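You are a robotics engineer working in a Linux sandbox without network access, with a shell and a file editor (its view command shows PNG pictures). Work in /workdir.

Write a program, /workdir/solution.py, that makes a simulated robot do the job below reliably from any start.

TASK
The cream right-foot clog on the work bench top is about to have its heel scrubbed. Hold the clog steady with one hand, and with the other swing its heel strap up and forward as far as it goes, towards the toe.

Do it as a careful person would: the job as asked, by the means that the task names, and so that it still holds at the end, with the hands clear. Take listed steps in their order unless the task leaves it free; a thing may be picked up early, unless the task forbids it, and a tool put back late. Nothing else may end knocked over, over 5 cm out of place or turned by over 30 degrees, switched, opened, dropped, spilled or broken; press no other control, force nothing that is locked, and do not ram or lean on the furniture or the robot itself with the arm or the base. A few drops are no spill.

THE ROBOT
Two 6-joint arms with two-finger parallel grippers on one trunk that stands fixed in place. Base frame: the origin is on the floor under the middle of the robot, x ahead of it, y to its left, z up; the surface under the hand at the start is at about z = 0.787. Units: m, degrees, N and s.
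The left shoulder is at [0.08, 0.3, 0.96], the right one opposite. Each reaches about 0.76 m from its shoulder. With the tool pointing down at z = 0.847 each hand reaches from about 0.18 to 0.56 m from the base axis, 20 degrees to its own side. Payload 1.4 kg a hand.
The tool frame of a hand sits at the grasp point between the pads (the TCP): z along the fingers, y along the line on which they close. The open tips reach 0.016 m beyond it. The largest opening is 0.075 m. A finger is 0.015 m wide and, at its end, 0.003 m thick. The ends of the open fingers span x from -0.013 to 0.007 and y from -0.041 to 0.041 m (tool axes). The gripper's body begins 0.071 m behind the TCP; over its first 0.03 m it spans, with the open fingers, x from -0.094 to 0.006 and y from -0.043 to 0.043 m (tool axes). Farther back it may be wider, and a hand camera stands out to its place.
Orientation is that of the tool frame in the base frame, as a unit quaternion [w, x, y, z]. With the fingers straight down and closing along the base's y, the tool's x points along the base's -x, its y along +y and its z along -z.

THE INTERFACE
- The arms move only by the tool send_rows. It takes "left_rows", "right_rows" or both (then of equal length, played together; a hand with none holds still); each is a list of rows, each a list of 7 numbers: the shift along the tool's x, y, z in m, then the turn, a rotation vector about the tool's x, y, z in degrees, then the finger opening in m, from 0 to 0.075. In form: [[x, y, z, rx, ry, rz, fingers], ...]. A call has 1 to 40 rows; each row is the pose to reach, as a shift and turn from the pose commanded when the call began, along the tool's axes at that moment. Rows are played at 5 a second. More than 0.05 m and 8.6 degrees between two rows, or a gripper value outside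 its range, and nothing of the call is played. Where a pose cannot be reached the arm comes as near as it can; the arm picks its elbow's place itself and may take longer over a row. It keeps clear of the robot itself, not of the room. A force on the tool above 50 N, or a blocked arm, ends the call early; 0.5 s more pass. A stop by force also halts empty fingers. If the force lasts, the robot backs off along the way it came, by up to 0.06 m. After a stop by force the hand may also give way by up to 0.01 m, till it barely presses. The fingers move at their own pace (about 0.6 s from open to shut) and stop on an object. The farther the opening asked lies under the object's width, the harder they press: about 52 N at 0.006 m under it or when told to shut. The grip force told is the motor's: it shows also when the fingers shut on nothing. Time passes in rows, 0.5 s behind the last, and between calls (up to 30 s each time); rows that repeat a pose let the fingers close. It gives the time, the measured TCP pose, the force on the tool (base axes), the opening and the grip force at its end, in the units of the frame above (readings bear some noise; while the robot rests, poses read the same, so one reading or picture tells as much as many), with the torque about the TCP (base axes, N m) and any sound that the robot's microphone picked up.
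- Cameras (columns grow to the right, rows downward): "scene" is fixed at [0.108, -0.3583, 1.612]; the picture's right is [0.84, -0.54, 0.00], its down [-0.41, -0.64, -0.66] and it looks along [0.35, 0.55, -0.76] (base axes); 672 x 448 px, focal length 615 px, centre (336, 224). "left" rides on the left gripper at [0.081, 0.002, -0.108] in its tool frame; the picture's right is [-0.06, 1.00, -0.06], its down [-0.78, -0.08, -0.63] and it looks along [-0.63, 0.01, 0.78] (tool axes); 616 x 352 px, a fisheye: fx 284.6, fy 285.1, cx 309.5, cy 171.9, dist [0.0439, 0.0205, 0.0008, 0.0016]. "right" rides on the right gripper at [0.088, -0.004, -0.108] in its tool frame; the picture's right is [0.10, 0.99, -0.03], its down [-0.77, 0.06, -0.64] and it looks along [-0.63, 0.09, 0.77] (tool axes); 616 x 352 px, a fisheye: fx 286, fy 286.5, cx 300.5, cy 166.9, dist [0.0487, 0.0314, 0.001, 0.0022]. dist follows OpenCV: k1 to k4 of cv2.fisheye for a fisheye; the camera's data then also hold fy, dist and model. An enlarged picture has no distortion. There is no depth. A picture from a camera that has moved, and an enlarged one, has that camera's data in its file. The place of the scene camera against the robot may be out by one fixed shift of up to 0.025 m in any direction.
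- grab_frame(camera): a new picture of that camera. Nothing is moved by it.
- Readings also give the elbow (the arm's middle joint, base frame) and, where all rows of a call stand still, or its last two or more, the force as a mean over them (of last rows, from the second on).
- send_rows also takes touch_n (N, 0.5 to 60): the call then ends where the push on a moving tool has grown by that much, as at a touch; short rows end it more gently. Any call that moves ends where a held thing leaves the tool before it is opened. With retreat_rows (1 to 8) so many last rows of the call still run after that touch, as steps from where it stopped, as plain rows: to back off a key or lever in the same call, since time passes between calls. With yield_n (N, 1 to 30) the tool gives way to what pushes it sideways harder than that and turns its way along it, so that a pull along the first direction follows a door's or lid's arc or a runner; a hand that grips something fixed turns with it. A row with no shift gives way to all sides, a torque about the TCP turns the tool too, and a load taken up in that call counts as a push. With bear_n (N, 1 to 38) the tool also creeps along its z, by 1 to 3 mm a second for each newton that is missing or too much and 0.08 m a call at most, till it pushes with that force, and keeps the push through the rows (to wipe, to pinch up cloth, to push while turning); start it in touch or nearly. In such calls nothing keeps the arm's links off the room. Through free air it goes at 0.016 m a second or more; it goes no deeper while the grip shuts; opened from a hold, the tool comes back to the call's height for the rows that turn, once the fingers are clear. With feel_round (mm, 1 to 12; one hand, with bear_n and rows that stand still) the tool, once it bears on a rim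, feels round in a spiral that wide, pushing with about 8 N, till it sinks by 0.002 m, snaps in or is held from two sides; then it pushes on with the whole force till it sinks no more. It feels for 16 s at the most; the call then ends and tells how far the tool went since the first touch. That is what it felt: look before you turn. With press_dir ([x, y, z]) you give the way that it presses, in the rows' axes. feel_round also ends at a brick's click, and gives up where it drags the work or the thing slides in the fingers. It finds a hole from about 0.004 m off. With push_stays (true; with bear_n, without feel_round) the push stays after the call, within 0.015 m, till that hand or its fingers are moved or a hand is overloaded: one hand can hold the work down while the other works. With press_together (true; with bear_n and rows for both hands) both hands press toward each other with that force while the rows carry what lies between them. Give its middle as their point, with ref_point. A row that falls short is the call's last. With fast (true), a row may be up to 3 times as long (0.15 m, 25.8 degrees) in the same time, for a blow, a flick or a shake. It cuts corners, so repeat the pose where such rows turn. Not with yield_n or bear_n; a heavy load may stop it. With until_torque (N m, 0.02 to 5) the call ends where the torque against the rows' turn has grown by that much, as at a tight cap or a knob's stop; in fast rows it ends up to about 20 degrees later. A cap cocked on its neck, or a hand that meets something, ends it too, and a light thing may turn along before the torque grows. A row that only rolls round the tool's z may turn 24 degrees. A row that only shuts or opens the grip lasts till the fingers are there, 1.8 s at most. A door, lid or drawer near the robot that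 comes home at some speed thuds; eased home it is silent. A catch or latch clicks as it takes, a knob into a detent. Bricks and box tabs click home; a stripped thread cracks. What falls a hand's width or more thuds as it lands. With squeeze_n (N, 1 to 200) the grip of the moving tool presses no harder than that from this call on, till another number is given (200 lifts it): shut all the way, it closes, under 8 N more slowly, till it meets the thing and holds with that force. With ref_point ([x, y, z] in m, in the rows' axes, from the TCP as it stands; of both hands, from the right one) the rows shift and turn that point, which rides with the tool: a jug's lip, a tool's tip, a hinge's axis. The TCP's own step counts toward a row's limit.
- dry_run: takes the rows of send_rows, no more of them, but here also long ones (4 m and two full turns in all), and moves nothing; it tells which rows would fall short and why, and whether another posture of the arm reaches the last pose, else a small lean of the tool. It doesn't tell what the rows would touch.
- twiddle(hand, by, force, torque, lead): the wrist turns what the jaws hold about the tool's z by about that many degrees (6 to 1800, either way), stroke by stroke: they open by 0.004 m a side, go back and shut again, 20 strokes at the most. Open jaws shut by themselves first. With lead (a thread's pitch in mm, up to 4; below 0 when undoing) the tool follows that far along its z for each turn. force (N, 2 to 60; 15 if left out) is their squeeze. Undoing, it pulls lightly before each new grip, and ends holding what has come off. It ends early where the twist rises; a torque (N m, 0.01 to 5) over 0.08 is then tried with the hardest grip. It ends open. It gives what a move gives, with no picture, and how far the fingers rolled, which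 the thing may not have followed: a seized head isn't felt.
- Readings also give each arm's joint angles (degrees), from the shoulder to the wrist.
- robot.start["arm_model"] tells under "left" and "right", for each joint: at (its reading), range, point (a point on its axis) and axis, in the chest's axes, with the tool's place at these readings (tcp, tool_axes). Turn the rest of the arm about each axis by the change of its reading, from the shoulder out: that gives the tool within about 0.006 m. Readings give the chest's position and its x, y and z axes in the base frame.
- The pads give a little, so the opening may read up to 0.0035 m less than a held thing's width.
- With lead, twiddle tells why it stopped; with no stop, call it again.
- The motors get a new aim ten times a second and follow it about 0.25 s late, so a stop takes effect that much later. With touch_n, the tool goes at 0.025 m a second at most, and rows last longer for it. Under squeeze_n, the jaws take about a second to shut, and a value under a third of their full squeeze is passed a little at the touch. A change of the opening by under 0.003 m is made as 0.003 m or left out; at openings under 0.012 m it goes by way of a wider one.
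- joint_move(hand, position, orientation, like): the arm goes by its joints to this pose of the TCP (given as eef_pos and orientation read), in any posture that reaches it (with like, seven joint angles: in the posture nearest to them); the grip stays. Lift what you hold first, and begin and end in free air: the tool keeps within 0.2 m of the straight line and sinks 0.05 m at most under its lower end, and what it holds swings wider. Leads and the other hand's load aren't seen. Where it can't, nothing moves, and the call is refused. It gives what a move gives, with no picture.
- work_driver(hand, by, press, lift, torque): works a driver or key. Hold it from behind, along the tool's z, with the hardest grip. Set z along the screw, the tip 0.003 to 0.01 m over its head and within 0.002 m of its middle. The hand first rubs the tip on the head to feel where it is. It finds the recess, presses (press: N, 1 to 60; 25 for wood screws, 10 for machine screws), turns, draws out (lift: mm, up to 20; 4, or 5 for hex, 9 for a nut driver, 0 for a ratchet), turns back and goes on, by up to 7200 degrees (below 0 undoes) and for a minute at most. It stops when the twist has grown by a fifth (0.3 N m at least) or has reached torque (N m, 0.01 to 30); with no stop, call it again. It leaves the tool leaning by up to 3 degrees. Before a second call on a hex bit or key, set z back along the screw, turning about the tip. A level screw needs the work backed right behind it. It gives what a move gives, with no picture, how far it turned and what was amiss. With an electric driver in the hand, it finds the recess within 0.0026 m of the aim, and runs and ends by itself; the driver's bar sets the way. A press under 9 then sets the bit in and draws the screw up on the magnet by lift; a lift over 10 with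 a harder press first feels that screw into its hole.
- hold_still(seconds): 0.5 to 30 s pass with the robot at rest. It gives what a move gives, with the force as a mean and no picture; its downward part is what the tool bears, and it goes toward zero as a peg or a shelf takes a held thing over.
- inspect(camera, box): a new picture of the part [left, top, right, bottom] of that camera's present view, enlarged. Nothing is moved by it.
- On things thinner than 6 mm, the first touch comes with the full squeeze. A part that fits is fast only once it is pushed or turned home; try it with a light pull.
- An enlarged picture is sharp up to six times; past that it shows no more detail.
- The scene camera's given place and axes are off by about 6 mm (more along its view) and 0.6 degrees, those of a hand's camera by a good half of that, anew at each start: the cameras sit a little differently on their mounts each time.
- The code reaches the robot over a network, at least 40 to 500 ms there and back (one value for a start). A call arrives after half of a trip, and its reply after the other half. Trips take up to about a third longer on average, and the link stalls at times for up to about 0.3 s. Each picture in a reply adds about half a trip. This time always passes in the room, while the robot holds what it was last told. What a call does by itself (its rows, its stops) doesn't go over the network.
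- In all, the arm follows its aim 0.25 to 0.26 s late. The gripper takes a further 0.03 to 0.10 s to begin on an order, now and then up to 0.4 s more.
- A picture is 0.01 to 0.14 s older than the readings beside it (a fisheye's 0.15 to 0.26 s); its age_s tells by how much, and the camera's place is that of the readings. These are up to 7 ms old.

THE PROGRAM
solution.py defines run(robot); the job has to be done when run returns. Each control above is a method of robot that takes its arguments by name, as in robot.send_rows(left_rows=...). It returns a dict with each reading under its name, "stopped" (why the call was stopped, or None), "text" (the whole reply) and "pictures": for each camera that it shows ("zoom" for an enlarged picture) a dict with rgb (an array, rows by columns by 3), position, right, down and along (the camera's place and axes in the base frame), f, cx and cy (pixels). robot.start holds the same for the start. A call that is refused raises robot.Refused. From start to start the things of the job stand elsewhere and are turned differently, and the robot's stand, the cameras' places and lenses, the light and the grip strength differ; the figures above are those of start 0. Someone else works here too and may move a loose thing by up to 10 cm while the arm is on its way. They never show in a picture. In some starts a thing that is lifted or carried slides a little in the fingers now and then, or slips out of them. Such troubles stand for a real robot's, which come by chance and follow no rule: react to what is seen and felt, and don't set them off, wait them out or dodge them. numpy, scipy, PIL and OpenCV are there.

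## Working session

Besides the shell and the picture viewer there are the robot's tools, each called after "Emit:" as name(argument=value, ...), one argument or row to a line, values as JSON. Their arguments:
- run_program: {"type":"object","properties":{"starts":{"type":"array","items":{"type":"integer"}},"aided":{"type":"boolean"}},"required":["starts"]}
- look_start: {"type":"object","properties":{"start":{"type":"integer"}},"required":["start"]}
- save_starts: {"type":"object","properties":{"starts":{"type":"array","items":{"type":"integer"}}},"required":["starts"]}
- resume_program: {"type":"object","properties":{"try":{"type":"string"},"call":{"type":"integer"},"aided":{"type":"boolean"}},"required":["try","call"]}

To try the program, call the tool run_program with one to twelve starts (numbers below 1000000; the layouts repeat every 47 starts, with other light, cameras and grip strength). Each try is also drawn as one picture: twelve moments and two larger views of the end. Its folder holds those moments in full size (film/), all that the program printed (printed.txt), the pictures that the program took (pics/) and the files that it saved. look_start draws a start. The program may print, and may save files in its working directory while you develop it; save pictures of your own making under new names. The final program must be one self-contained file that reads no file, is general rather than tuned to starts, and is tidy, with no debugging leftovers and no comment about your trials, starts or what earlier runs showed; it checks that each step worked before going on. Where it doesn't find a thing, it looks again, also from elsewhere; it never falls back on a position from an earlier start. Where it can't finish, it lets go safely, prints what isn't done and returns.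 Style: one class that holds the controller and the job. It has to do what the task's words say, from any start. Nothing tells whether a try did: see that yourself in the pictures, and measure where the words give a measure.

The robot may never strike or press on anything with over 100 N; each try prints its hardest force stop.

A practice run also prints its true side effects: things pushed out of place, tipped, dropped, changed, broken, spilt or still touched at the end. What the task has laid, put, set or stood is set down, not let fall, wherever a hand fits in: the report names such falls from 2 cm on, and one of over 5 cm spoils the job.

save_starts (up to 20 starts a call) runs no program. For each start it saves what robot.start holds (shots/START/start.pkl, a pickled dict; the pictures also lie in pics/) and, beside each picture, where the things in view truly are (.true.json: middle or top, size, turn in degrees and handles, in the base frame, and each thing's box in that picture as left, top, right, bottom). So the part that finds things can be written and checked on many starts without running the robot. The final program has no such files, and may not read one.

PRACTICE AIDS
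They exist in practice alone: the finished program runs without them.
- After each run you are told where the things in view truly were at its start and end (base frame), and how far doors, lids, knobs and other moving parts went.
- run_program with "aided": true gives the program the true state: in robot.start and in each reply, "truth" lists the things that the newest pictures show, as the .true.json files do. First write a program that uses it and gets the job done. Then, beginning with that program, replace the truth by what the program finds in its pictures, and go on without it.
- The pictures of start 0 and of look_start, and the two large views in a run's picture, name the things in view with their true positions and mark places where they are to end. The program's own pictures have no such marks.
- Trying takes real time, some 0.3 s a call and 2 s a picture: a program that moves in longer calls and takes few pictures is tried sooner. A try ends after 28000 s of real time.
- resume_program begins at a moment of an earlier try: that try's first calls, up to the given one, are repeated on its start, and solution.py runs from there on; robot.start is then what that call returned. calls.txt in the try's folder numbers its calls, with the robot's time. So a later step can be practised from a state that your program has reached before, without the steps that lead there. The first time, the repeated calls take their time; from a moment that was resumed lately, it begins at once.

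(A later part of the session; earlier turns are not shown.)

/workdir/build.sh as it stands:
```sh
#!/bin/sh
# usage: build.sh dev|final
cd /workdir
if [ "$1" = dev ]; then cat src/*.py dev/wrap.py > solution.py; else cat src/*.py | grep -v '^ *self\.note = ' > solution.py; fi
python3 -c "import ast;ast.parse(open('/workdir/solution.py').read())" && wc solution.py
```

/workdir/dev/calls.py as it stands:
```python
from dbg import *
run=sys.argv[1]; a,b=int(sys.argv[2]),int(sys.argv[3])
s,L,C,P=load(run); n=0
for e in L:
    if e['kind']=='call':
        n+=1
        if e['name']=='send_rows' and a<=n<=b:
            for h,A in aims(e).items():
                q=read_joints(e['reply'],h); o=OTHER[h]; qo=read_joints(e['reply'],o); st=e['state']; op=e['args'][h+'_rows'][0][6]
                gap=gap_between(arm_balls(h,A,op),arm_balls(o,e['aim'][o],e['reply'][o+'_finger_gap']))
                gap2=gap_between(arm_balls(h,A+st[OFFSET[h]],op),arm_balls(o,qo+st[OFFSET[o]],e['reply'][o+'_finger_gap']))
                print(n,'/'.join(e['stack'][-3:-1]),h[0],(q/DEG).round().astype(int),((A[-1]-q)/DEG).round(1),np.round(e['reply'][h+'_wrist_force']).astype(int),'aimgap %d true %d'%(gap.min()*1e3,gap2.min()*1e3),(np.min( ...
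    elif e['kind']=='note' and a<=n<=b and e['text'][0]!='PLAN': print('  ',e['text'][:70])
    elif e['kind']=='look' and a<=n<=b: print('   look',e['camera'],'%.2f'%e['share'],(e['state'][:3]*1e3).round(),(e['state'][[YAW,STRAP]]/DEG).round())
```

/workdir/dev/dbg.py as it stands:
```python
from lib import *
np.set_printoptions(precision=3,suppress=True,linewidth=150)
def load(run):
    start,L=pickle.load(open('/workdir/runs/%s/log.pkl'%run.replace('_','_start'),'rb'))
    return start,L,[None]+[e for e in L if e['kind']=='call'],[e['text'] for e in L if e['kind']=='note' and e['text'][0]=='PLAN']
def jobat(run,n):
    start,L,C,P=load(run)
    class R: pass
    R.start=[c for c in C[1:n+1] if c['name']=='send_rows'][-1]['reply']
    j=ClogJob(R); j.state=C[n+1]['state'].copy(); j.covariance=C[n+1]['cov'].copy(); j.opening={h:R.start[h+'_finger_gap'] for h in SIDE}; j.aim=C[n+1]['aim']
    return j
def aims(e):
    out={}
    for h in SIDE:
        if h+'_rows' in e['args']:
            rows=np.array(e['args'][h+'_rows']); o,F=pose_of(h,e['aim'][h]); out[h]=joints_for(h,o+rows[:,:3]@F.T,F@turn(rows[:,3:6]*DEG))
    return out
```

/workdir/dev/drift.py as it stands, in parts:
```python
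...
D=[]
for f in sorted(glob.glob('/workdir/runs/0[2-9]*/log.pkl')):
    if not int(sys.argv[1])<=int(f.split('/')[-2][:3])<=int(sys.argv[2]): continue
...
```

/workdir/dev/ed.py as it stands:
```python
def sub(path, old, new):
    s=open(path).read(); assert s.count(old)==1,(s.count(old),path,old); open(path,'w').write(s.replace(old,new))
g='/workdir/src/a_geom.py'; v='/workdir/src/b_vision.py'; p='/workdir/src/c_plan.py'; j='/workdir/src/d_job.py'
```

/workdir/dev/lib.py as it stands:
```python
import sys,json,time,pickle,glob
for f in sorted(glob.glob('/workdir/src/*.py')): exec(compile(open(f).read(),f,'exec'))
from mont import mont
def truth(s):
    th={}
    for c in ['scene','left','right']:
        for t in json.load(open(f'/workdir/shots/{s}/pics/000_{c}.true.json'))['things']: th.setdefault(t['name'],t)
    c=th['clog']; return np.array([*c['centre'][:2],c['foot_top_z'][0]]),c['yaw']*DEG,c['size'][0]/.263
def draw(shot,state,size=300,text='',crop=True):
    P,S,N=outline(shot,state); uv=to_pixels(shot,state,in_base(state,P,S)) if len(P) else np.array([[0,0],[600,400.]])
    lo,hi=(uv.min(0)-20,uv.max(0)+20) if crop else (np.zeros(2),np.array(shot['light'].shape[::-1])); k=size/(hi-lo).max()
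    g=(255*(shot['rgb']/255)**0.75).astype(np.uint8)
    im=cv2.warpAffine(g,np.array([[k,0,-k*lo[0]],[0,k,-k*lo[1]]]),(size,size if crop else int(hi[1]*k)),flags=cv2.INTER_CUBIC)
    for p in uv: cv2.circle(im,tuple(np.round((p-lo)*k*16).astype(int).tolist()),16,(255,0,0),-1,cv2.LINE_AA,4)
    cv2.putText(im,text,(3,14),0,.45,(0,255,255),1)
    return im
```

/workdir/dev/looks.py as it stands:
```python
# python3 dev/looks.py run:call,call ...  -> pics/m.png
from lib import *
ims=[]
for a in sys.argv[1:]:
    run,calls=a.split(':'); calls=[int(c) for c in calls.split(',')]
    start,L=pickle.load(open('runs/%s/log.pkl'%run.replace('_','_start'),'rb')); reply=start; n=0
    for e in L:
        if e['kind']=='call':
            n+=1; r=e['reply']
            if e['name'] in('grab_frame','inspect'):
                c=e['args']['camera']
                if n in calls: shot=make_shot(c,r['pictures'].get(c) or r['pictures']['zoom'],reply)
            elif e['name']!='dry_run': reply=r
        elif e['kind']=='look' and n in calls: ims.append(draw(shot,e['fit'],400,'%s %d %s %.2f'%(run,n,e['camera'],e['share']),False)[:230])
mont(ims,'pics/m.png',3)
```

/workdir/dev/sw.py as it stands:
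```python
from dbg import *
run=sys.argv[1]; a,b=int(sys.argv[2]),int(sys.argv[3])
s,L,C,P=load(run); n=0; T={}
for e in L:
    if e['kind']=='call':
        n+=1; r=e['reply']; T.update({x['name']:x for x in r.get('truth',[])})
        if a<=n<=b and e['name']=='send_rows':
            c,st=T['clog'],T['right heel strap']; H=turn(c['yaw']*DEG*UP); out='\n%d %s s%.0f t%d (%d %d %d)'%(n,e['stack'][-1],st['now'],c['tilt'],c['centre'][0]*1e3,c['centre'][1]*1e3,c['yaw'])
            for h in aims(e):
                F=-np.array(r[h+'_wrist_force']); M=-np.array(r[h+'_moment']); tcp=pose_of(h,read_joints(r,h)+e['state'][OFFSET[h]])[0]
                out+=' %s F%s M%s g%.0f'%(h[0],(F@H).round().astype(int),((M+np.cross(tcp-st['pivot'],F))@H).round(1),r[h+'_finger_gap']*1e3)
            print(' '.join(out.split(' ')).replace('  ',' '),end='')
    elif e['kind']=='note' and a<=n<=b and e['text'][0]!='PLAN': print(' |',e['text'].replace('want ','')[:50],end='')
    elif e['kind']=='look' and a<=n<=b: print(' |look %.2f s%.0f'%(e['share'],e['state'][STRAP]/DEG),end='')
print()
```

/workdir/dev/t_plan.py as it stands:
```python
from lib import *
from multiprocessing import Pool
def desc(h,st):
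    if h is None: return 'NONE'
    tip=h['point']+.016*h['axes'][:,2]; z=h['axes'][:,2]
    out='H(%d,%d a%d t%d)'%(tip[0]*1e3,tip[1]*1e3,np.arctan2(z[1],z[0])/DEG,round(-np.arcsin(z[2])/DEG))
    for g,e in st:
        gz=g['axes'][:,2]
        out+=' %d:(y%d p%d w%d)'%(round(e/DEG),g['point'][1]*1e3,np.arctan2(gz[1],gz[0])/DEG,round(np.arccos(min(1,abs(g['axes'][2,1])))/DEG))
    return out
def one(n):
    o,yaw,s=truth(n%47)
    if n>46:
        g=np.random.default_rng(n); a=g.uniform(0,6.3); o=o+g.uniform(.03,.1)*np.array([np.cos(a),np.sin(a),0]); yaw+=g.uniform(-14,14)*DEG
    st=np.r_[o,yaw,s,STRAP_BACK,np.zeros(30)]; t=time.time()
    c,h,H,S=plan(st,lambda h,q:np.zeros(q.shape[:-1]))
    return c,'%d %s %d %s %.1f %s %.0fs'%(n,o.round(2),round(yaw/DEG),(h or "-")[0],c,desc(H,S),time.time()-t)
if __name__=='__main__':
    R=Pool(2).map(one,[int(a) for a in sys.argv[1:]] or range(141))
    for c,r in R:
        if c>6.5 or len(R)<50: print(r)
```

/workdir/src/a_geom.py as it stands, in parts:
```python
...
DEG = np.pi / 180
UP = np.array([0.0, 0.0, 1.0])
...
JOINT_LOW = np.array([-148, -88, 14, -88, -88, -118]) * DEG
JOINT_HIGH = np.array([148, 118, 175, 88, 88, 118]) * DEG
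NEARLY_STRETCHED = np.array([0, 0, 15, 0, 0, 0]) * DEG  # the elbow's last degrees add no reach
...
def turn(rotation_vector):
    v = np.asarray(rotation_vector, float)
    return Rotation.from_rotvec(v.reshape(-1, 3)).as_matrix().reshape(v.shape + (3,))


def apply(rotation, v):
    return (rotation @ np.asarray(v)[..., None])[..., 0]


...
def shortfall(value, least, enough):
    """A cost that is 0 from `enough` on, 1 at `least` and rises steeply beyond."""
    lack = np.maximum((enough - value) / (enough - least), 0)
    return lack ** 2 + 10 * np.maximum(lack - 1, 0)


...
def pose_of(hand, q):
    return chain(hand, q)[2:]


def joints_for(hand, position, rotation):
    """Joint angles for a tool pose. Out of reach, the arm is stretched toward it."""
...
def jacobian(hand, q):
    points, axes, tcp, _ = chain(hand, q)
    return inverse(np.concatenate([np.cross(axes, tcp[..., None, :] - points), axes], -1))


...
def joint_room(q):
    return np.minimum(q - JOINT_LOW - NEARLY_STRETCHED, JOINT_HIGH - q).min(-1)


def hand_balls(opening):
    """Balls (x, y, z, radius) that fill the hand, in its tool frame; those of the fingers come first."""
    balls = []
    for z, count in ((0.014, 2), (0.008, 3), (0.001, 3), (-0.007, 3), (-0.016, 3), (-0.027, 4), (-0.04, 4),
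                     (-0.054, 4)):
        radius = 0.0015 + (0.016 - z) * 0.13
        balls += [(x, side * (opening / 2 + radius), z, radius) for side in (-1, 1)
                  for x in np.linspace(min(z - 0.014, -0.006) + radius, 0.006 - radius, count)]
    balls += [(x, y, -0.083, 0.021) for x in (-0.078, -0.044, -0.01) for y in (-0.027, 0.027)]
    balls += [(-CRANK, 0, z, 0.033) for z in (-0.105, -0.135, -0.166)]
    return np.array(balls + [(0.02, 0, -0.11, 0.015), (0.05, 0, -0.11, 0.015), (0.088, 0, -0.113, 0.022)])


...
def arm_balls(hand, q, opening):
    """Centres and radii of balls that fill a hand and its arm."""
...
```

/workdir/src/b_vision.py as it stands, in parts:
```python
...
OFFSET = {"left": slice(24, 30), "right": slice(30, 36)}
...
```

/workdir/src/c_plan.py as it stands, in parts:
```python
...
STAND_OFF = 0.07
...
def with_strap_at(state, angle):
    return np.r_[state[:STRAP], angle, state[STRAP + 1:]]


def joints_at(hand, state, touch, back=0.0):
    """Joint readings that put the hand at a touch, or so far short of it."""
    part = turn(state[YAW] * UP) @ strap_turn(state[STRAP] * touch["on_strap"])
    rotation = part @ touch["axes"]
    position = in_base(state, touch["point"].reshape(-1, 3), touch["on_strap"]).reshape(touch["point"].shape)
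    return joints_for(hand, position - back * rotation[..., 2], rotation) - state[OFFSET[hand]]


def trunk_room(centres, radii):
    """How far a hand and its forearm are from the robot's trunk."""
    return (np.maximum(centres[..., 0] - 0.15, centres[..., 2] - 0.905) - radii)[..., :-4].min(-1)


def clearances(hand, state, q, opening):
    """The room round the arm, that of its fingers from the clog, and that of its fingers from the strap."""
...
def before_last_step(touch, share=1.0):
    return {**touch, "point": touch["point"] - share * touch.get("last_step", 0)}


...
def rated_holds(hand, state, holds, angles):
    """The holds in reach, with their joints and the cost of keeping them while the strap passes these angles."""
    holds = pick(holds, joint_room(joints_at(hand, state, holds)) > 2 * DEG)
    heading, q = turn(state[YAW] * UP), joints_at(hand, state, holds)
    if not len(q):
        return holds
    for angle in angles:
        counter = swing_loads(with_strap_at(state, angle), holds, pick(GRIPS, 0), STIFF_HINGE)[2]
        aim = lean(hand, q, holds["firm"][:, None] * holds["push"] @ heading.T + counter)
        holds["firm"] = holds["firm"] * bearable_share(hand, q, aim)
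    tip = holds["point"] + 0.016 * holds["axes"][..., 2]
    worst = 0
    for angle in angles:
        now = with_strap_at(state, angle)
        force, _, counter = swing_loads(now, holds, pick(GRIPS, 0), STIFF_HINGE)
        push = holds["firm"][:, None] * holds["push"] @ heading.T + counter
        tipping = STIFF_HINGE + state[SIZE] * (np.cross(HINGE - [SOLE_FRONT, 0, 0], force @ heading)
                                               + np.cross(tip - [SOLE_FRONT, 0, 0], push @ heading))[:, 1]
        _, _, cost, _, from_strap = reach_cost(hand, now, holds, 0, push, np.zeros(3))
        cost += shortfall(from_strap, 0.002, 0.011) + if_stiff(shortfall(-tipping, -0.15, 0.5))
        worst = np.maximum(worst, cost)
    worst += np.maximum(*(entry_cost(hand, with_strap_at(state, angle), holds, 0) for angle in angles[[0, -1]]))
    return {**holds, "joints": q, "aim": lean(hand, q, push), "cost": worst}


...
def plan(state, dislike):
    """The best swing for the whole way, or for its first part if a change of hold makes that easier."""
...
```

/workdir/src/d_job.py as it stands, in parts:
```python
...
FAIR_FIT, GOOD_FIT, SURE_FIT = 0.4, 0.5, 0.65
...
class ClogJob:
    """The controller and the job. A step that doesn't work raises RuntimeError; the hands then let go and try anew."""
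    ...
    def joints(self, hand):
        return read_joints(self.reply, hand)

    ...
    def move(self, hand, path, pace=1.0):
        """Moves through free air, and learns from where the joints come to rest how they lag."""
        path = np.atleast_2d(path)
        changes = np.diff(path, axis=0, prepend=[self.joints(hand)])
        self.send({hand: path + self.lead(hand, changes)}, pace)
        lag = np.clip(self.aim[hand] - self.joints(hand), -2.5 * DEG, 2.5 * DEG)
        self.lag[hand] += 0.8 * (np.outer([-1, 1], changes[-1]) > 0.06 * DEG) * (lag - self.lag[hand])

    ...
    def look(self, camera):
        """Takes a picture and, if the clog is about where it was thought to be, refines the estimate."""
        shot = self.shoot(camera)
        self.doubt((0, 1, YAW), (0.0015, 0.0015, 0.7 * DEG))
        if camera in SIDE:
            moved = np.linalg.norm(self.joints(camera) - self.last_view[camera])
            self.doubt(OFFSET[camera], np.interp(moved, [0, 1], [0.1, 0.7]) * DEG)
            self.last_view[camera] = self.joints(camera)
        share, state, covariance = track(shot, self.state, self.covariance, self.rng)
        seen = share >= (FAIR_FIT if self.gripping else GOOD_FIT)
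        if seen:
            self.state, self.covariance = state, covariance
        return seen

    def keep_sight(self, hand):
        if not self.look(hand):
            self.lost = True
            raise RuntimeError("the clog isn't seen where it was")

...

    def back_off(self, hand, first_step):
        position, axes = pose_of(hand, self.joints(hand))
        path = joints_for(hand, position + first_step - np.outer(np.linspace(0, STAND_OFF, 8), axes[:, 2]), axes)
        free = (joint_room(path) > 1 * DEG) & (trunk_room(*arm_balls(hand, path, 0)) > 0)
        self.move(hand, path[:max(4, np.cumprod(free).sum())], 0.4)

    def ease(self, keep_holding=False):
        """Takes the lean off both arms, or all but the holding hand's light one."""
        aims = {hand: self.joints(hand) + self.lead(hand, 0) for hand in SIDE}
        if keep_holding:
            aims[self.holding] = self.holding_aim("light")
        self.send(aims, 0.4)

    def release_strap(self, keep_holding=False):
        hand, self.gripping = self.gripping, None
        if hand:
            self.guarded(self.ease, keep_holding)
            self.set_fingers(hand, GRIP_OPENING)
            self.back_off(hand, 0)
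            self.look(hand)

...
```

Emit:
run_program(
  starts=[2025,2026,2027,2028,2029,2030,2031,2032,2033,2034,2035,2036],
  aided=true,
)

```text
start 2025: the program ran to its end; ended at 173 s after 92 calls; force stops 0; side effects: none; picture: runs/038_start2025/film.png
truly, at the start (base frame, m): clog middle [0.407, -0.185, 0.753], turned -27.0 degrees; right heel strap middle [0.332, -0.15, 0.781], turned to 22.0 degrees (shut 8.0, open 135.0); polish drawer middle [0.496, -0.301, 0.595], slid to 0.0 (shut 0.0, open 0.358)
truly, at the end (base frame, m): clog middle [0.42, -0.207, 0.753], turned -21.0 degrees; right heel strap middle [0.437, -0.216, 0.802], turned to 135.0 degrees (shut 8.0, open 135.0)
truly, parts that move: right heel strap turns from 8 (shut) to 135 (open) degrees: 22 at the start, 22 to 135 on the way, 135 at the end; polish drawer slides from 0 (shut) to 358 (open) mm: 0 at the start, 0 to 0 on the way, 0 at the end
The heel strap is right forward.

start 2026: the program ran to its end; ended at 170 s after 93 calls; force stops 0; side effects: none; picture: runs/038_start2026/film.png
truly, at the start (base frame, m): clog middle [0.44, 0.062, 0.775], turned -68.0 degrees; right heel strap middle [0.408, 0.138, 0.803], turned to 22.0 degrees (shut 8.0, open 135.0); brush drawer middle [0.499, 0.321, 0.615], slid to 0.0347 (shut 0.0, open 0.354)
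truly, at the end (base frame, m): clog middle [0.447, 0.064, 0.775], turned -70.0 degrees; right heel strap middle [0.451, 0.046, 0.824], turned to 135.0 degrees (shut 8.0, open 135.0)
truly, parts that move: right heel strap turns from 8 (shut) to 135 (open) degrees: 22 at the start, 22 to 135 on the way, 135 at the end; brush drawer slides from 0 (shut) to 354 (open) mm: 34.7 at the start, 34.7 to 34.7 on the way, 34.7 at the end; polish drawer slides from 0 (shut) to 354 (open) mm: 0 at the start, 0 to 0 on the way, 0 at the end
The heel strap is right forward.

start 2027: the program ran to its end; ended at 105 s after 58 calls; force stops 0; side effects: none; picture: runs/038_start2027/film.png
truly, at the start (base frame, m): clog middle [0.607, 0.156, 0.812], turned -43.0 degrees; right heel strap middle [0.546, 0.21, 0.84], turned to 22.0 degrees (shut 8.0, open 135.0); brush drawer middle [0.466, 0.384, 0.646], slid to 0.0596 (shut 0.0, open 0.35)
truly, at the end (base frame, m): clog middle [0.608, 0.156, 0.812], turned -43.0 degrees; right heel strap middle [0.62, 0.142, 0.86], turned to 135.0 degrees (shut 8.0, open 135.0)
truly, parts that move: right heel strap turns from 8 (shut) to 135 (open) degrees: 22 at the start, 21.9 to 135 on the way, 135 at the end; brush drawer slides from 0 (shut) to 350 (open) mm: 59.6 at the start, 59.6 to 59.6 on the way, 59.6 at the end
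The heel strap is right forward.

start 2028: the program ran to its end; ended at 150 s after 92 calls; force stops 0; side effects: none; picture: runs/038_start2028/film.png
truly, at the start (base frame, m): clog middle [0.616, 0.131, 0.741], turned 22.0 degrees; right heel strap middle [0.541, 0.099, 0.769], turned to 22.0 degrees (shut 8.0, open 135.0); brush drawer middle [0.545, 0.352, 0.588], slid to 0.0 (shut 0.0, open 0.35)
truly, at the end (base frame, m): clog middle [0.616, 0.13, 0.741], turned 21.0 degrees; right heel strap middle [0.634, 0.135, 0.789], turned to 135.0 degrees (shut 8.0, open 135.0)
truly, parts that move: right heel strap turns from 8 (shut) to 135 (open) degrees: 22 at the start, 22 to 135 on the way, 135 at the end; brush drawer slides from 0 (shut) to 350 (open) mm: 0 at the start, 0 to 0 on the way, 0 at the end; polish drawer slides from 0 (shut) to 350 (open) mm: 0 at the start, 0 to 0 on the way, 0 at the end
The heel strap is right forward.

start 2029: the program ran to its end; ended at 213 s after 123 calls; force stops 0; side effects: none; picture: runs/038_start2029/film.png
truly, at the start (base frame, m): clog middle [0.665, 0.152, 0.693], turned 99.0 degrees; right heel strap middle [0.678, 0.081, 0.718], turned to 22.0 degrees (shut 8.0, open 135.0)
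truly, at the end (base frame, m): clog middle [0.672, 0.167, 0.693], turned 96.0 degrees; right heel strap middle [0.672, 0.184, 0.737], turned to 135.0 degrees (shut 8.0, open 135.0)
truly, parts that move: right heel strap turns from 8 (shut) to 135 (open) degrees: 22 at the start, 22 to 135 on the way, 135 at the end; brush drawer slides from 0 (shut) to 313 (open) mm: 0 at the start, 0 to 0 on the way, 0 at the end; polish drawer slides from 0 (shut) to 313 (open) mm: 0 at the start, 0 to 0 on the way, 0 at the end; flip lid turns from 0 (shut) to 175 (open) degrees: 172 at the start, 172 to 172 on the way, 172 at the end
Setback: the clog isn't seen where it was
The heel strap is right forward.

start 2030: the program ran to its end; ended at 140 s after 92 calls; force stops 0; side effects: none; picture: runs/038_start2030/film.png
truly, at the start (base frame, m): clog middle [0.495, -0.006, 0.823], turned 0.0 degrees; right heel strap middle [0.413, -0.008, 0.851], turned to 22.0 degrees (shut 8.0, open 135.0); brush drawer middle [0.503, 0.39, 0.656], slid to 0.0 (shut 0.0, open 0.353)
truly, at the end (base frame, m): clog middle [0.498, -0.013, 0.823], turned -5.0 degrees; right heel strap middle [0.516, -0.017, 0.872], turned to 135.0 degrees (shut 8.0, open 135.0)
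truly, parts that move: right heel strap turns from 8 (shut) to 135 (open) degrees: 22 at the start, 22 to 135 on the way, 135 at the end; brush drawer slides from 0 (shut) to 353 (open) mm: 0 at the start, 0 to 0 on the way, 0 at the end; polish drawer slides from 0 (shut) to 353 (open) mm: 0 at the start, 0 to 0 on the way, 0 at the end
The heel strap is right forward.

start 2031: the program ran to its end; ended at 175 s after 110 calls; force stops 0; side effects: none; picture: runs/038_start2031/film.png
truly, at the start (base frame, m): clog middle [0.442, -0.086, 0.752], turned -166.0 degrees; right heel strap middle [0.514, -0.066, 0.778], turned to 22.0 degrees (shut 8.0, open 135.0); polish drawer middle [0.505, -0.308, 0.6], slid to 0.0 (shut 0.0, open 0.318)
truly, at the end (base frame, m): clog middle [0.443, -0.088, 0.752], turned -166.0 degrees; right heel strap middle [0.426, -0.09, 0.796], turned to 135.0 degrees (shut 8.0, open 135.0)
truly, parts that move: right heel strap turns from 8 (shut) to 135 (open) degrees: 22 at the start, 22 to 135 on the way, 135 at the end; polish drawer slides from 0 (shut) to 318 (open) mm: 0 at the start, 0 to 0 on the way, 0 at the end; brush drawer slides from 0 (shut) to 318 (open) mm: 0 at the start, 0 to 0 on the way, 0 at the end
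The heel strap is right forward.

start 2032: the program ran to its end; ended at 175 s after 109 calls; force stops 0; side effects: none; picture: runs/038_start2032/film.png
truly, at the start (base frame, m): clog middle [0.538, 0.054, 0.713], turned -173.0 degrees; right heel strap middle [0.613, 0.066, 0.739], turned to 22.0 degrees (shut 8.0, open 135.0)
truly, at the end (base frame, m): clog middle [0.541, 0.051, 0.713], turned -171.0 degrees; right heel strap middle [0.524, 0.051, 0.758], turned to 135.0 degrees (shut 8.0, open 135.0)
truly, parts that move: right heel strap turns from 8 (shut) to 135 (open) degrees: 22 at the start, 21.9 to 135 on the way, 135 at the end; polish drawer slides from 0 (shut) to 325 (open) mm: 0 at the start, 0 to 0 on the way, 0 at the end; brush drawer slides from 0 (shut) to 325 (open) mm: 56.5 at the start, 56.5 to 56.5 on the way, 56.5 at the end
The heel strap is right forward.

start 2033: the program ran to its end; ended at 283 s after 139 calls; force stops 0; side effects: none; picture: runs/038_start2033/film.png
truly, at the start (base frame, m): clog middle [0.461, 0.111, 0.808], turned 138.0 degrees; right heel strap middle [0.523, 0.058, 0.836], turned to 22.0 degrees (shut 8.0, open 135.0)
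truly, at the end (base frame, m): clog middle [0.464, 0.043, 0.808], turned 149.0 degrees; right heel strap middle [0.45, 0.055, 0.856], turned to 135.0 degrees (shut 8.0, open 135.0)
truly, parts that move: right heel strap turns from 8 (shut) to 135 (open) degrees: 22 at the start, 22 to 135 on the way, 135 at the end; polish drawer slides from 0 (shut) to 350 (open) mm: 0 at the start, 0 to 0 on the way, 0 at the end; brush drawer slides from 0 (shut) to 350 (open) mm: 0 at the start, 0 to 0 on the way, 0 at the end
Setback: the clog isn't seen where it was
Setback: out of reach, approached as far as the arm can: row 6 (row 6: the arm would meet the other arm; short by 0.006 m and 3.0 degrees)
The heel strap is right forward.

start 2034: the program ran to its end; ended at 284 s after 166 calls; force stops 0; side effects: clog tipped; clog was pushed out of place; picture: runs/038_start2034/film.png
truly, at the start (base frame, m): clog middle [0.613, 0.154, 0.773], turned 146.0 degrees; right heel strap middle [0.676, 0.114, 0.799], turned to 22.0 degrees (shut 8.0, open 135.0)
truly, at the end (base frame, m): clog middle [0.542, 0.27, 0.774], turned 143.0 degrees; right heel strap middle [0.555, 0.316, 0.777], turned to 135.0 degrees (shut 8.0, open 135.0)
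truly, parts that move: right heel strap turns from 8 (shut) to 135 (open) degrees: 22 at the start, 22 to 135 on the way, 135 at the end; polish drawer slides from 0 (shut) to 321 (open) mm: 0 at the start, 0 to 0 on the way, 0 at the end; brush drawer slides from 0 (shut) to 321 (open) mm: 0 at the start, 0 to 0 on the way, 0 at the end; flip lid turns from 0 (shut) to 175 (open) degrees: 172 at the start, 172 to 172 on the way, 172 at the end
Setback: the clog isn't seen where it was
Setback: the clog isn't seen where it was
Setback: no clear way for the left arm
Setback: the clog isn't seen where it was
Setback: the clog isn't seen where it was
Setback: the clog isn't seen where it was
Setback: the clog isn't seen where it was
Setback: the clog isn't seen where it was
Setback: the clog isn't seen where it was
The heel strap is right forward.

start 2035: the program ran to its end; ended at 180 s after 107 calls; force stops 0; side effects: none; picture: runs/038_start2035/film.png
truly, at the start (base frame, m): clog middle [0.362, -0.111, 0.847], turned 137.0 degrees; right heel strap middle [0.425, -0.166, 0.876], turned to 22.0 degrees (shut 8.0, open 135.0)
truly, at the end (base frame, m): clog middle [0.368, -0.107, 0.847], turned 134.0 degrees; right heel strap middle [0.356, -0.092, 0.897], turned to 135.0 degrees (shut 8.0, open 135.0)
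truly, parts that move: right heel strap turns from 8 (shut) to 135 (open) degrees: 22 at the start, 21.9 to 135 on the way, 135 at the end; polish drawer slides from 0 (shut) to 358 (open) mm: 0 at the start, 0 to 0 on the way, 0 at the end; brush drawer slides from 0 (shut) to 358 (open) mm: 0 at the start, 0 to 0 on the way, 0 at the end
The heel strap is right forward.

start 2036: the program ran to its end; ended at 161 s after 94 calls; force stops 0; side effects: none; picture: runs/038_start2036/film.png
truly, at the start (base frame, m): clog middle [0.432, 0.257, 0.773], turned -15.0 degrees; right heel strap middle [0.36, 0.275, 0.799], turned to 22.0 degrees (shut 8.0, open 135.0); polish drawer middle [0.528, -0.17, 0.618], slid to 0.0 (shut 0.0, open 0.321)
truly, at the end (base frame, m): clog middle [0.43, 0.257, 0.773], turned -13.0 degrees; right heel strap middle [0.446, 0.252, 0.818], turned to 135.0 degrees (shut 8.0, open 135.0)
truly, parts that move: right heel strap turns from 8 (shut) to 135 (open) degrees: 22 at the start, 21.8 to 135 on the way, 135 at the end; polish drawer slides from 0 (shut) to 321 (open) mm: 0 at the start, 0 to 0 on the way, 0 at the end; brush drawer slides from 0 (shut) to 321 (open) mm: 0 at the start, 0 to 0 on the way, 0 at the end
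The heel strap is right forward.
```

```bash
cd /workdir && export OMP_NUM_THREADS=1 OPENBLAS_NUM_THREADS=1 && LIM=900 python3 dev/sum.py $(ls -dv runs/038_*)
```

```text
2025: r 3.0 H(4,0 a59 t65) 80:(y38 p-77 w0) [s83 tilt0 mv0 yw1 tq1.4 F14 g21-22] l 1.1 H(-115,2 a-70 t26) 135:(y-31 p44 w10) [s135 tilt2 mv2 yw1 tq1.2 F11 g22-23] (82 back_off MOVED 11 -2) (86 travel MOVED 15 7) <90 off [25, 0]> <92 off [25, 0]> | fit0.65 T1.5 est135 true135 n92 172s
2026: r 2.9 H(4,0 a100 t65) 80:(y32 p-14 w10) [s83 tilt0 mv2 yw2 tq1.6 F11 g21-22] l 0.8 H(-112,0 a0 t26) 135:(y-31 p44 w10) [s135 tilt2 mv2 yw3 tq1.7 F12 g22-23] <91 off [7]> <93 off [7]> | fit0.65 T2.0 est133 true135 n93 169s
2027: l 3.9 H(-112,-3 a-15 t18) 135:(y-35 p89 w0) [s135 tilt1 mv1 yw0 tq0.9 F9 g22-22] <56 off [1]> <58 off [1]> | fit0.64 T0.4 est136 true135 n58 104s
2028: l 3.8 H(4,0 a-59 t65) 55:(y-41 p63 w0) [s62 tilt0 mv0 yw0 tq0.3 F10 g21-21] r 1.6 H(-112,0 a0 t26) 135:(y27 p-79 w10) [s135 tilt0 mv1 yw1 tq0.8 F14 g22-22] <90 off [0]> <92 off [0]> | fit0.64 T0.8 est137 true135 n92 149s
2029: l 8.4 H(4,0 a-160 t35) 80:(y38 p-77 w0) [s84 tilt0 mv0 yw1 tq0.9 F20 g18-18] r 5.7 H(-118,0 a-85 t34) 135:(y21 p-44 w0) (51 travel MOVED 80 -6) (52 BADLOOK left 0.01) <52 clog isn't seen where it was> - 50.0 NONE <58 DRAG 0 [-55. -59.] l x-86 c0.0> (70 glide MOVED 65 3) [s84 tilt1 mv0 yw0 tq0.0 F3 g19-19] r 6.6 H(-112,4 a-55 t26) 135:(y21 p-45 w10) [s135 tilt0 mv0 yw0 tq0.8 F12 g19-20] <121 off [17, 65]> <123 off [17, 65]> | fit0.71 T1.1 est135 true135 n123 212s
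2030: l 2.7 H(4,0 a-59 t65) 80:(y-39 p63 w10) [s79 tilt0 mv0 yw0 tq0.5 F11 g21-21] r 1.1 H(-111,4 a-20 t26) 135:(y27 p-79 w10) [s135 tilt2 mv9 yw5 tq0.8 F12 g22-22] <90 off [9]> <92 off [9]> | fit0.49 T0.3 est134 true135 n92 140s
2031: r 4.0 H(4,0 a-80 t65) 80:(y-40 p83 w0) [s84 tilt0 mv1 yw2 tq2.0 F10 g19-20] l 2.0 H(-118,0 a85 t26) 109:(y35 p-64 w10) 135:(y26 p-59 w10) [s114 tilt0 mv0 yw0 tq1.6 F9 g19-20] [s135 tilt1 mv1 yw1 tq1.6 F13 g20-22] <108 off [5]> <110 off [5]> | fit0.69 T2.4 est134 true135 n110 175s
2032: r 5.6 H(4,0 a180 t50) 80:(y-43 p82 w30) [s87 tilt0 mv1 yw1 tq0.9 F12 g16-17] l 2.4 H(-108,-13 a114 t26) 111:(y35 p-64 w10) 135:(y26 p-59 w10) [s117 tilt0 mv1 yw1 tq0.8 F8 g20-20] [s135 tilt2 mv2 yw1 tq0.9 F11 g20-20] <107 off [3]> <109 off [3]> | fit0.74 T1.8 est134 true135 n109 175s
2033: l 2.8 H(4,0 a180 t50) 80:(y38 p-67 w0) [s82 tilt0 mv0 yw0 tq0.3 F10 g20-21] r 1.5 H(-115,-2 a-50 t26) 108:(y36 p-67 w10) 135:(y25 p-49 w10) (49 travel MOVED 66 2) (50 BADLOOK left 0.03) <50 clog isn't seen where it was> r 2.1 H(-112,4 a-55 t26) 108:(y36 p-56 w20) 135:(y25 p-49 w0) [s111 tilt0 mv0 yw1 tq0.6 F9 g18-18] <91 out of reach, approached as far as arm can: row 6 (row 6: ar> r 1.2 H(-112,4 a-55 t26) 135:(y31 p-19 w10) [s135 tilt0 mv3 yw6 tq0.7 F9 g22-22] <137 off [68, 4]> <139 off [68, 4]> | fit0.67 T0.4 est135 true135 n139 282s
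2034: l 6.2 H(4,0 a180 t50) 65:(y37 p-87 w10) 80:(y38 p-77 w0) [s77 tilt0 mv0 yw0 tq0.7 F12 g17-17] [s88 tilt0 mv0 yw0 tq0.6 F10 g18-18] l 2.6 H(36,0 a160 t20) 135:(y28 p-69 w10) [s135 tilt1 mv1 yw1 tq0.6 F13 g20-20] (101 back_off MOVED 65 -6) (103 BADLOOK right 0.27) <103 clog isn't seen where it was> (108 travel MOVED 78 4) (109 BADLOOK search scene 0.42) (112 BADLOOK right 0.48) <112 clog isn't seen where it was> (113 BADLOOK search scene 0.48) <114 no clear way for left arm> (116 BADLOOK right 0.38) <116 clog isn't seen where it was> (117 BADLOOK search scene 0.50) (120 BADLOOK right 0.45) <120 clog isn't seen where it was> (124 BADLOOK right 0.47) <124 clog isn't seen where it was> (125 BADLOOK search scene 0.47) (127 BADLOOK search right 0.44) (129 BADLOOK search scene 0.42) (134 BADLOOK left 0.47) <134 clog isn't seen where it was> (140 BADLOOK right 0.38) <140 clog isn't seen whe | fit0.51 T1.0 est134 true135 n166 283s
2035: l 3.7 H(4,0 a180 t50) 80:(y39 p-57 w10) [s92 tilt0 mv1 yw1 tq0.6 F10 g20-20] r 2.0 H(-112,4 a-55 t26) 105:(y-41 p62 w20) 135:(y-26 p34 w0) [s114 tilt1 mv1 yw1 tq0.8 F10 g21-21] [s135 tilt0 mv2 yw1 tq1.0 F15 g22-23] <105 off [9]> <107 off [9]> | fit0.69 T2.2 est134 true135 n107 180s
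2036: l 4.4 H(4,0 a-40 t65) 80:(y-43 p70 w30) [s84 tilt2 mv2 yw1 tq0.9 F9 g16-17] l 1.4 H(-115,2 a-70 t26) 135:(y-29 p64 w10) [s135 tilt1 mv3 yw3 tq1.1 F14 g20-20] <92 off [4]> <94 off [4]> | fit0.73 T1.4 est135 true135 n94 161s
```

```bash
cd /workdir/dev && export OMP_NUM_THREADS=1 OPENBLAS_NUM_THREADS=1; python3 calls.py 038_2034 98 108; python3 sw.py 038_2034 98 108 | cut -c1-60; python3 - <<'E'
from dbg import *
s,L,C,P=load('038_2034')
for n in (102,106,108):
    e=C[n]
    if e['name']!='send_rows': continue
    for h,A in aims(e).items():
        st=C[108]['state']; print(n,h,(np.array(clearances(h,st,A,e['args'][h+'_rows'][0][6]))*1e3).astype(int)); print(((pose_of(h,A+st[OFFSET[h]])[0]-st[:3])@turn(st[3]*UP)*1e3).astype(int).T)
E
cd ..; python3 dev/looks.py 038_2034:103,104,107,109 >/dev/null
```

```text
98 release_strap/back_off r [ 43  48 102 -41   0 -41] [ 0.1 -1.1  0.4 -0.2 -0.  -0.1] [ 4  3 -2] aimgap 7 true 13 [47 11  0]
   look right 0.96 [605. 153. 723.] [143. 135.]
100 release_clog/guarded l [   3   58  104  -40  -50 -106] [-0.1  0.3 -0.2  0.5  0.4 -0.1] [1 0 0] aimgap 55 true 65 [-10  -8   9]
100 release_clog/guarded r [ 43  48 102 -40   0 -41] [ 0.  -0.2 -0.3  0.1 -0.  -0.1] [ 0  0 -3] aimgap 53 true 72 [49 61 53]
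101 release_clog/back_off l [ 11  46 114 -31 -56 -98] [ 0.2 -1.2  0.6 -1.3 -1.3 -0.3] [ 4 -1 -4] aimgap 65 true 76 [31  9 -3]
102 survey/travel r [ 54  50  61  44 -37 -37] [ 0.3  0.7 -0.3  0.2 -0.5 -0.2] [-3 -6  0] aimgap 64 true 71 [57 74 58]
   look right 0.27 [605. 153. 723.] [143. 135.]
   SETBACK the clog isn't seen where it was
   look search scene 0.55 [552. 190. 723.] [149. 134.]
   look search left 0.58 [559. 194. 723.] [133. 135.]
   look search right 0.64 [566. 214. 724.] [121. 135.]
107 guarded/travel r [ 0 -1 76 74  0  0] [-0.4 -0.4 -0.4  0.8  0.3 -0.2] [3 0 3] aimgap 99 true 106 [ 64 106 108]
108 guarded/travel l [ 0  0 75 74  0  0] [-0.2 -0.7 -0.1  0.4  0.4  0.3] [3 1 2] aimgap 449 true 451 [31 79 51]

98 move s135 t0 (614 151 145) r F[1 4 2] M[-0.2 -0.  0.1] g4
100 ease s135 t0 (614 151 145) l F[1 1 0] M[-0.1 0.1 0.1] g0
101 move s135 t10 (571 198 139) l F[3 2 4] M[-0.1 -0.1 0.1] 
102 move s135 t10 (571 198 139) r F[ 2 -7 0] M[ 0.9 0.3 -0.4
107 move s135 t10 (570 199 139) r F[ 2 3 -3] M[-2.5 0.2 -1.5
108 move s135 t86 (542 271 143) l F[ 2 2 -2] M[-1.  0.9 0.2]
102 right [[ 57  66  76  76  76  76  76  76  74  74]
 [ 74  84  96 101 105 110 111 111 112 112]
 [ 58  67  78  90  90  94  96  98 100 100]]
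[[ 43  48  53  56  58  60  60  60  59  59]
 [ 89  92  98 107 116 127 137 148 158 158]
 [152 162 172 179 167 176 182 188 191 191]]
108 left [[ 31  31  31  31  31  34  40  47  52  54  53  51  49  48  48  48  48]
 [ 79  88  88  89  91  93  97 102 108 115 122 123 123 123 123 123 123]
 [ 51  62  60  60  60  62  64  66  68  69  71  71  72  72  72  70  70]]
[[ 99  95  96  99 105 114 125 138 152 168 184 201 218 236 253 271 271]
 [-15 -10  -4   2   9  15  21  26  30  32  33  33  32  29  24  18  18]
 [156 175 194 212 229 245 261 276 291 305 320 334 348 362 377 392 392]]
```

View /workdir/pics/m.png

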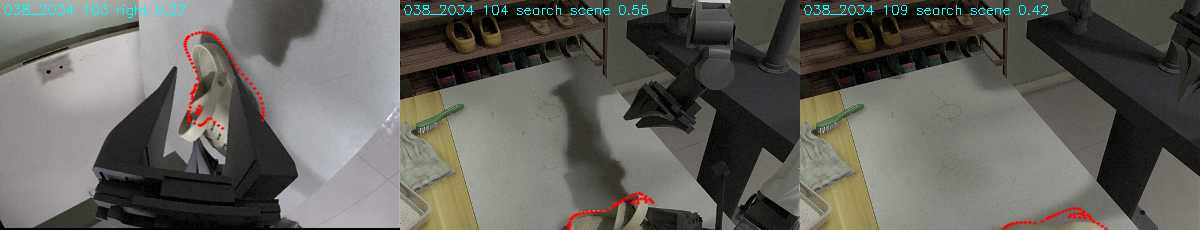

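```bash
cd /workdir/dev && export OMP_NUM_THREADS=1 OPENBLAS_NUM_THREADS=1 && python3 calls.py 038_2025 80 86;  python3 sw.py 038_2025 79 86 | cut -c1-42; cat > backs.py <<'E'
from dbg import *
import glob
R=[];S=[]
for f in sorted(glob.glob('/workdir/runs/0[2-9]*/log.pkl')):
    run=f.split('/')[-2].replace('start','')
    if int(run[:3])<int(sys.argv[1]): continue
    s,L,C,P=load(run); T=None; st=[]
    for e in L:
        if e['kind']=='call': st=e['stack']
        if e['kind']=='look' and e['ok'] and st[-4:-2]==['survey','keep_sight'] and run!='038_2034': S.append(e['share'])
    for n,e in enumerate(C):
        if not e: continue
        c=[x for x in e['reply'].get('truth',[]) if x['name']=='clog']; T0=T
        if c: T=np.array(c[0]['centre'][:2])
        if 'back_off' in e['stack']:
            (h,A),=aims(e).items(); cl=np.array(clearances(h,e['state'],A,e['args'][h+'_rows'][0][6])).min(1)*1e3
            R.append((e['stack'][-3],run,n,*cl.round(),round(np.linalg.norm(T-T0)*1e3)))
for kind in ('release_clog','release_strap'):
    r=[x for x in R if x[0]==kind]; print(kind,len(r),'strap clearance pct',np.percentile([x[5] for x in r],[0,5,15,50]))
    for x in r:
        if x[-1]>2: print('  ',*x[1:])
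print('survey shares',len(S),np.sort(S)[:8].round(2))
E
python3 backs.py 29
```

```text
80 release_strap/guarded l [-40  56 108 -30 -50 -59] [-0.1  1.2  0.4  3.3  2.7  1.5] [1 0 1] aimgap 150 true 142 [-20  -2  55]
80 release_strap/guarded r [ -6  63  61  88  53 -65] [-0.2  0.1  0.  -0.7 -0.2  0.4] [3 0 2] aimgap 178 true 140 [56  0 -2]
81 attempt/release_strap r [ -6  63  61  88  53 -65] [-0.2  0.1  0.  -0.6 -0.2  0.4] [ 2 -1  1] aimgap 146 true 132 [60 12  3]
82 release_strap/back_off r [ -7  66  53  91  52 -69] [-1.3  0.3 -1.6 -3.1 -0.9 -1.1] [-8  5  0] aimgap 153 true 137 [61 16  0]
   look right 0.90 [ 431. -192.  711.] [-27. 135.]
84 release_clog/guarded l [-40  56 108 -32 -48 -59] [ 0.  -0.1 -0.2  0.9 -0.   0.3] [ 0 -1 -1] aimgap 169 true 143 [32 -1 61]
84 release_clog/guarded r [ -7  66  53  91  52 -68] [-0.5  0.2 -0.7 -2.7 -0.4 -0.7] [-4  2  2] aimgap 173 true 151 [59 13 -1]
85 release_clog/back_off l [-32  45 117 -22 -54 -50] [ 0.3 -0.8  0.4  0.3 -0.7  0.4] [ 2 -2 -3] aimgap 163 true 144 [59  8 66]
86 survey/travel r [-28  29  98  74  46  -7] [-0.3 -0.3 -0.4  0.6 -0.3  0.3] [ 5 -3 -1] aimgap 234 true 221 [67 45 23]

79 swing s135 t0 (408 -184 -26) l F[ 0 -3 
80 ease s135 t0 (408 -184 -26) l F[-1 0 -1
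81 set_fingers s135 t0 (408 -184 -26) r F[
82 move s135 t0 (416 -192 -28) r F[9 0 0] 
84 ease s135 t0 (417 -192 -28) l F[0 1 1] 
85 move s135 t0 (417 -192 -28) l F[-2 1 3]
86 move s135 t0 (420 -207 -21) r F[-6 1 1]
release_clog 170 strap clearance pct [-4. -3. 18. 42.]
   030_113 85 30.0 8.0 -4.0 47
   030_66 84 22.0 7.0 -3.0 67
   030_86 113 48.0 8.0 -4.0 3
   036_2012 86 42.0 13.0 -4.0 3
   037_2019 88 43.0 5.0 63.0 12
   037_2024 85 34.0 9.0 -3.0 6
   038_2034 101 31.0 9.0 -3.0 64
release_strap 194 strap clearance pct [-3. -1.  1.  6.]
   029_39 106 17.0 6.0 -3.0 3
   038_2025 82 62.0 16.0 -1.0 11
   038_2026 83 51.0 7.0 6.0 3
survey shares 605 [0.64 0.66 0.72 0.74 0.75 0.76 0.76 0.77]
```

```bash
cd /workdir/dev && export OMP_NUM_THREADS=1 OPENBLAS_NUM_THREADS=1; python3 - <<'E'
from ed import *
sub(g,'''def hand_balls(opening):''','''def kept_in_range(hand, q):
    """Joint angles within the limits that keep the TCP where it is at q, at the cost of its rotation."""
    position = pose_of(hand, q)[0]
    for _ in range(3):
        q = np.clip(q, JOINT_LOW + 1 * DEG, JOINT_HIGH - 1 * DEG)
        q[..., :3] += apply(np.linalg.pinv(jacobian(hand, q)[..., :3, :3], 0.05), position - pose_of(hand, q)[0])
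    return q


def hand_balls(opening):''')
s=open(j).read(); a=s.index('    def back_off('); b=s.index('    def ease')
open(j,'w').write(s[:a]+'''    def back_off(self, hand, first_step=(0, 0, 0)):
        """Draws the fingers straight back, after as much of a first step as leaves them clear of the strap."""
        position, axes = pose_of(hand, self.joints(hand))
        starts = position + np.outer([1, 0.75, 0.5, 0.3, 0.1], first_step)
        lines = starts[:, None] - np.outer(np.linspace(0, STAND_OFF, 8), axes[:, 2])
        paths = kept_in_range(hand, joints_for(hand, lines, axes))
        from_strap = clearances(hand, self.state, paths, self.opening[hand])[2]
        path = paths[np.minimum(from_strap.min(1), 0.008).argmax()]
        free = (joint_room(path + NEARLY_STRETCHED) > 0) & (trunk_room(*arm_balls(hand, path, 0)) > 0)
        self.move(hand, path[:max(4, np.cumprod(free).sum())], 0.4)

'''+s[b:])
sub(j,'self.back_off(hand, 0)','self.back_off(hand)')
sub(p,'''    return {**holds, "joints": q, "aim"''','''    lifted = joints_at(hand, state, before_last_step(holds, 0.6))
    worst += shortfall(clearances(hand, with_strap_at(state, angles[-1]), lifted, 0)[2], 0.004, 0.012)
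    return {**holds, "joints": q, "aim"''')
E
python3 - <<'E'
from dbg import *
from t_plan import desc
Z=lambda h,q:np.zeros(q.shape[:-1])
for run,n in (('030_113',85),('030_66',84),('030_86',113),('036_2012',86),('037_2024',85),('038_2034',101),('036_2008',0),('037_2023',0),('038_2025',82)):
    s,L,C,P=load(run)
    if not n: n=max(i for i,e in enumerate(C) if e and 'back_off' in e['stack'])
    class R: start={**C[n-1]['reply'],'pictures':s['pictures']}
    J=ClogJob(R); J.state=C[n]['state'].copy(); (h,A),=aims(C[n]).items(); J.opening[h]=C[n]['args'][h+'_rows'][0][6]
    def mv(h,path,pace):
        t,ax=pose_of(h,path); print(run,'lift %.0f'%((t[0]-pose_of(h,J.joints(h))[0])[2]*1e3),(np.array(clearances(h,J.state,path,J.opening[h]))[1:]*1e3).astype(int).tolist(),'turn %.0f'%(Rotation.from_matrix(ax[0].T@ax[-1]).magnitude()/DEG),end=' ')
    J.move=mv; J.back_off(h,*([-1.2*P[-1][2]['last_step']] if 'release_clog' in C[n]['stack'] else []))
    c,hh,H,S=plan(with_strap_at(J.state,82*DEG),Z); print('| was %.1f %s now %s %.1f'%(P[-1][4],desc(P[-1][2],[]),hh[0],c),desc(H,S))
E
```

```text
030_113 lift 2 [[0, 4, 9, 15, 20, 26, 32, 38], [10, 13, 15, 18, 22, 28, 36, 44]] turn 0 | was 2.7 H(35,0 a180 t20) now l 3.5 H(-118,0 a85 t26) 135:(y-30 p54 w0)
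030_66 lift 2 [[0, 7, 13, 19, 24, 30, 35, 41], [8, 10, 11, 13, 19, 27, 36, 45]] turn 0 | was 2.5 H(35,0 a180 t20) now l 3.0 H(-108,-9 a72 t18) 135:(y-29 p64 w0)
030_86 lift 2 [[2, 9, 15, 22, 30, 38, 46, 55], [0, 2, 5, 6, 12, 21, 31, 40]] turn 0 | was 3.8 H(44,0 a140 t35) now r 4.4 H(-123,-1 a-100 t26) 122:(y-37 p59 w30) 135:(y-32 p23 w10)
036_2012 lift 2 [[4, 11, 18, 25, 33, 40, 47, 55], [0, 3, 7, 11, 16, 24, 33, 43]] turn 0 | was 2.6 H(44,0 a-160 t35) now l 3.6 H(-115,-7 a102 t18) 108:(y-41 p61 w30) 135:(y-32 p13 w10)
037_2024 lift 2 [[4, 9, 14, 20, 26, 32, 39, 46], [7, 9, 11, 15, 22, 31, 40, 50]] turn 0 | was 2.8 H(36,0 a160 t20) now r 4.2 H(-113,0 a-35 t26) 108:(y35 p-53 w30) 135:(y20 p-54 w0)
038_2034 lift 2 [[0, 7, 14, 19, 25, 31, 38, 45], [6, 7, 8, 11, 17, 25, 34, 44]] turn 0 | was 2.6 H(36,0 a160 t20) now r 3.6 H(-108,9 a-72 t18) 108:(y35 p-64 w20) 135:(y17 p-24 w10)
036_2008 lift 2 [[1, 7, 13, 18, 23, 30, 36, 44], [2, 4, 6, 8, 12, 18, 27, 36]] turn 0 | was 2.3 H(44,0 a140 t20) now l 2.9 H(51,0 a140 t20) 135:(y30 p-39 w10)
037_2023 lift 2 [[-1, 4, 11, 18, 26, 34, 43, 51], [6, 8, 10, 12, 15, 21, 29, 38]] turn 0 | was 2.4 H(44,0 a140 t35) now l 3.2 H(52,0 a140 t35) 135:(y29 p-59 w10)
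038_2025 lift -0 [[13, 21, 30, 39, 49, 59, 68, 78], [6, 5, 10, 18, 27, 37, 46, 56]] turn 14 | was 1.1 H(-115,2 a-70 t26) now l 1.2 H(-115,2 a-70 t26) 135:(y-31 p33 w20)
```

```bash
cd /workdir/dev && export OMP_NUM_THREADS=1 OPENBLAS_NUM_THREADS=1 && python3 - <<'E'
from dbg import *
import glob,collections
S=collections.defaultdict(list)
for f in sorted(glob.glob('/workdir/runs/03[6-9]*/log.pkl')):
    run=f.split('/')[-2].replace('start',''); s,L,C,P=load(run); st=['-']*4; n=0
    for e in L:
        if e['kind']=='call': st=e['stack']; n+=1
        if e['kind']=='look' and e['ok']:
            k='tipped' if run=='038_2034' and n>108 else 'search' if 'search' in e['camera'] else 'scene' if e['camera']=='scene' else st[-4]
            S[k].append(e['share'])
for k,v in S.items(): print(k,len(v),np.sort(v)[:7].round(2),np.round(v[-5:],2) if k=='tipped' else '')
E
```

```text
search 51 [0.54 0.55 0.57 0.58 0.64 0.73 0.79] 
survey 227 [0.66 0.74 0.76 0.77 0.8  0.8  0.8 ] 
scene 113 [0.79 0.81 0.82 0.82 0.83 0.85 0.86] 
stand_before 74 [0.78 0.8  0.82 0.83 0.85 0.85 0.86] 
reach_in 614 [0.49 0.49 0.52 0.52 0.54 0.55 0.56] 
attempt 79 [0.73 0.76 0.76 0.76 0.76 0.77 0.79] 
guarded 3 [0.69 0.92 0.98] 
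tipped 19 [0.51 0.53 0.54 0.55 0.55 0.56 0.56] [0.56 0.62 0.75 0.61 0.53]
```

```bash
cd /workdir/dev && python3 - <<'E'
from ed import *
sub(j,'seen = share >= (FAIR_FIT if self.gripping else GOOD_FIT)','seen = share >= (FAIR_FIT if self.gripping else GOOD_FIT if self.holding else SURE_FIT)')
E
cd ..; ./build.sh dev; cp -r src src_v4
```

```text
 1308  8406 68067 solution.py
```

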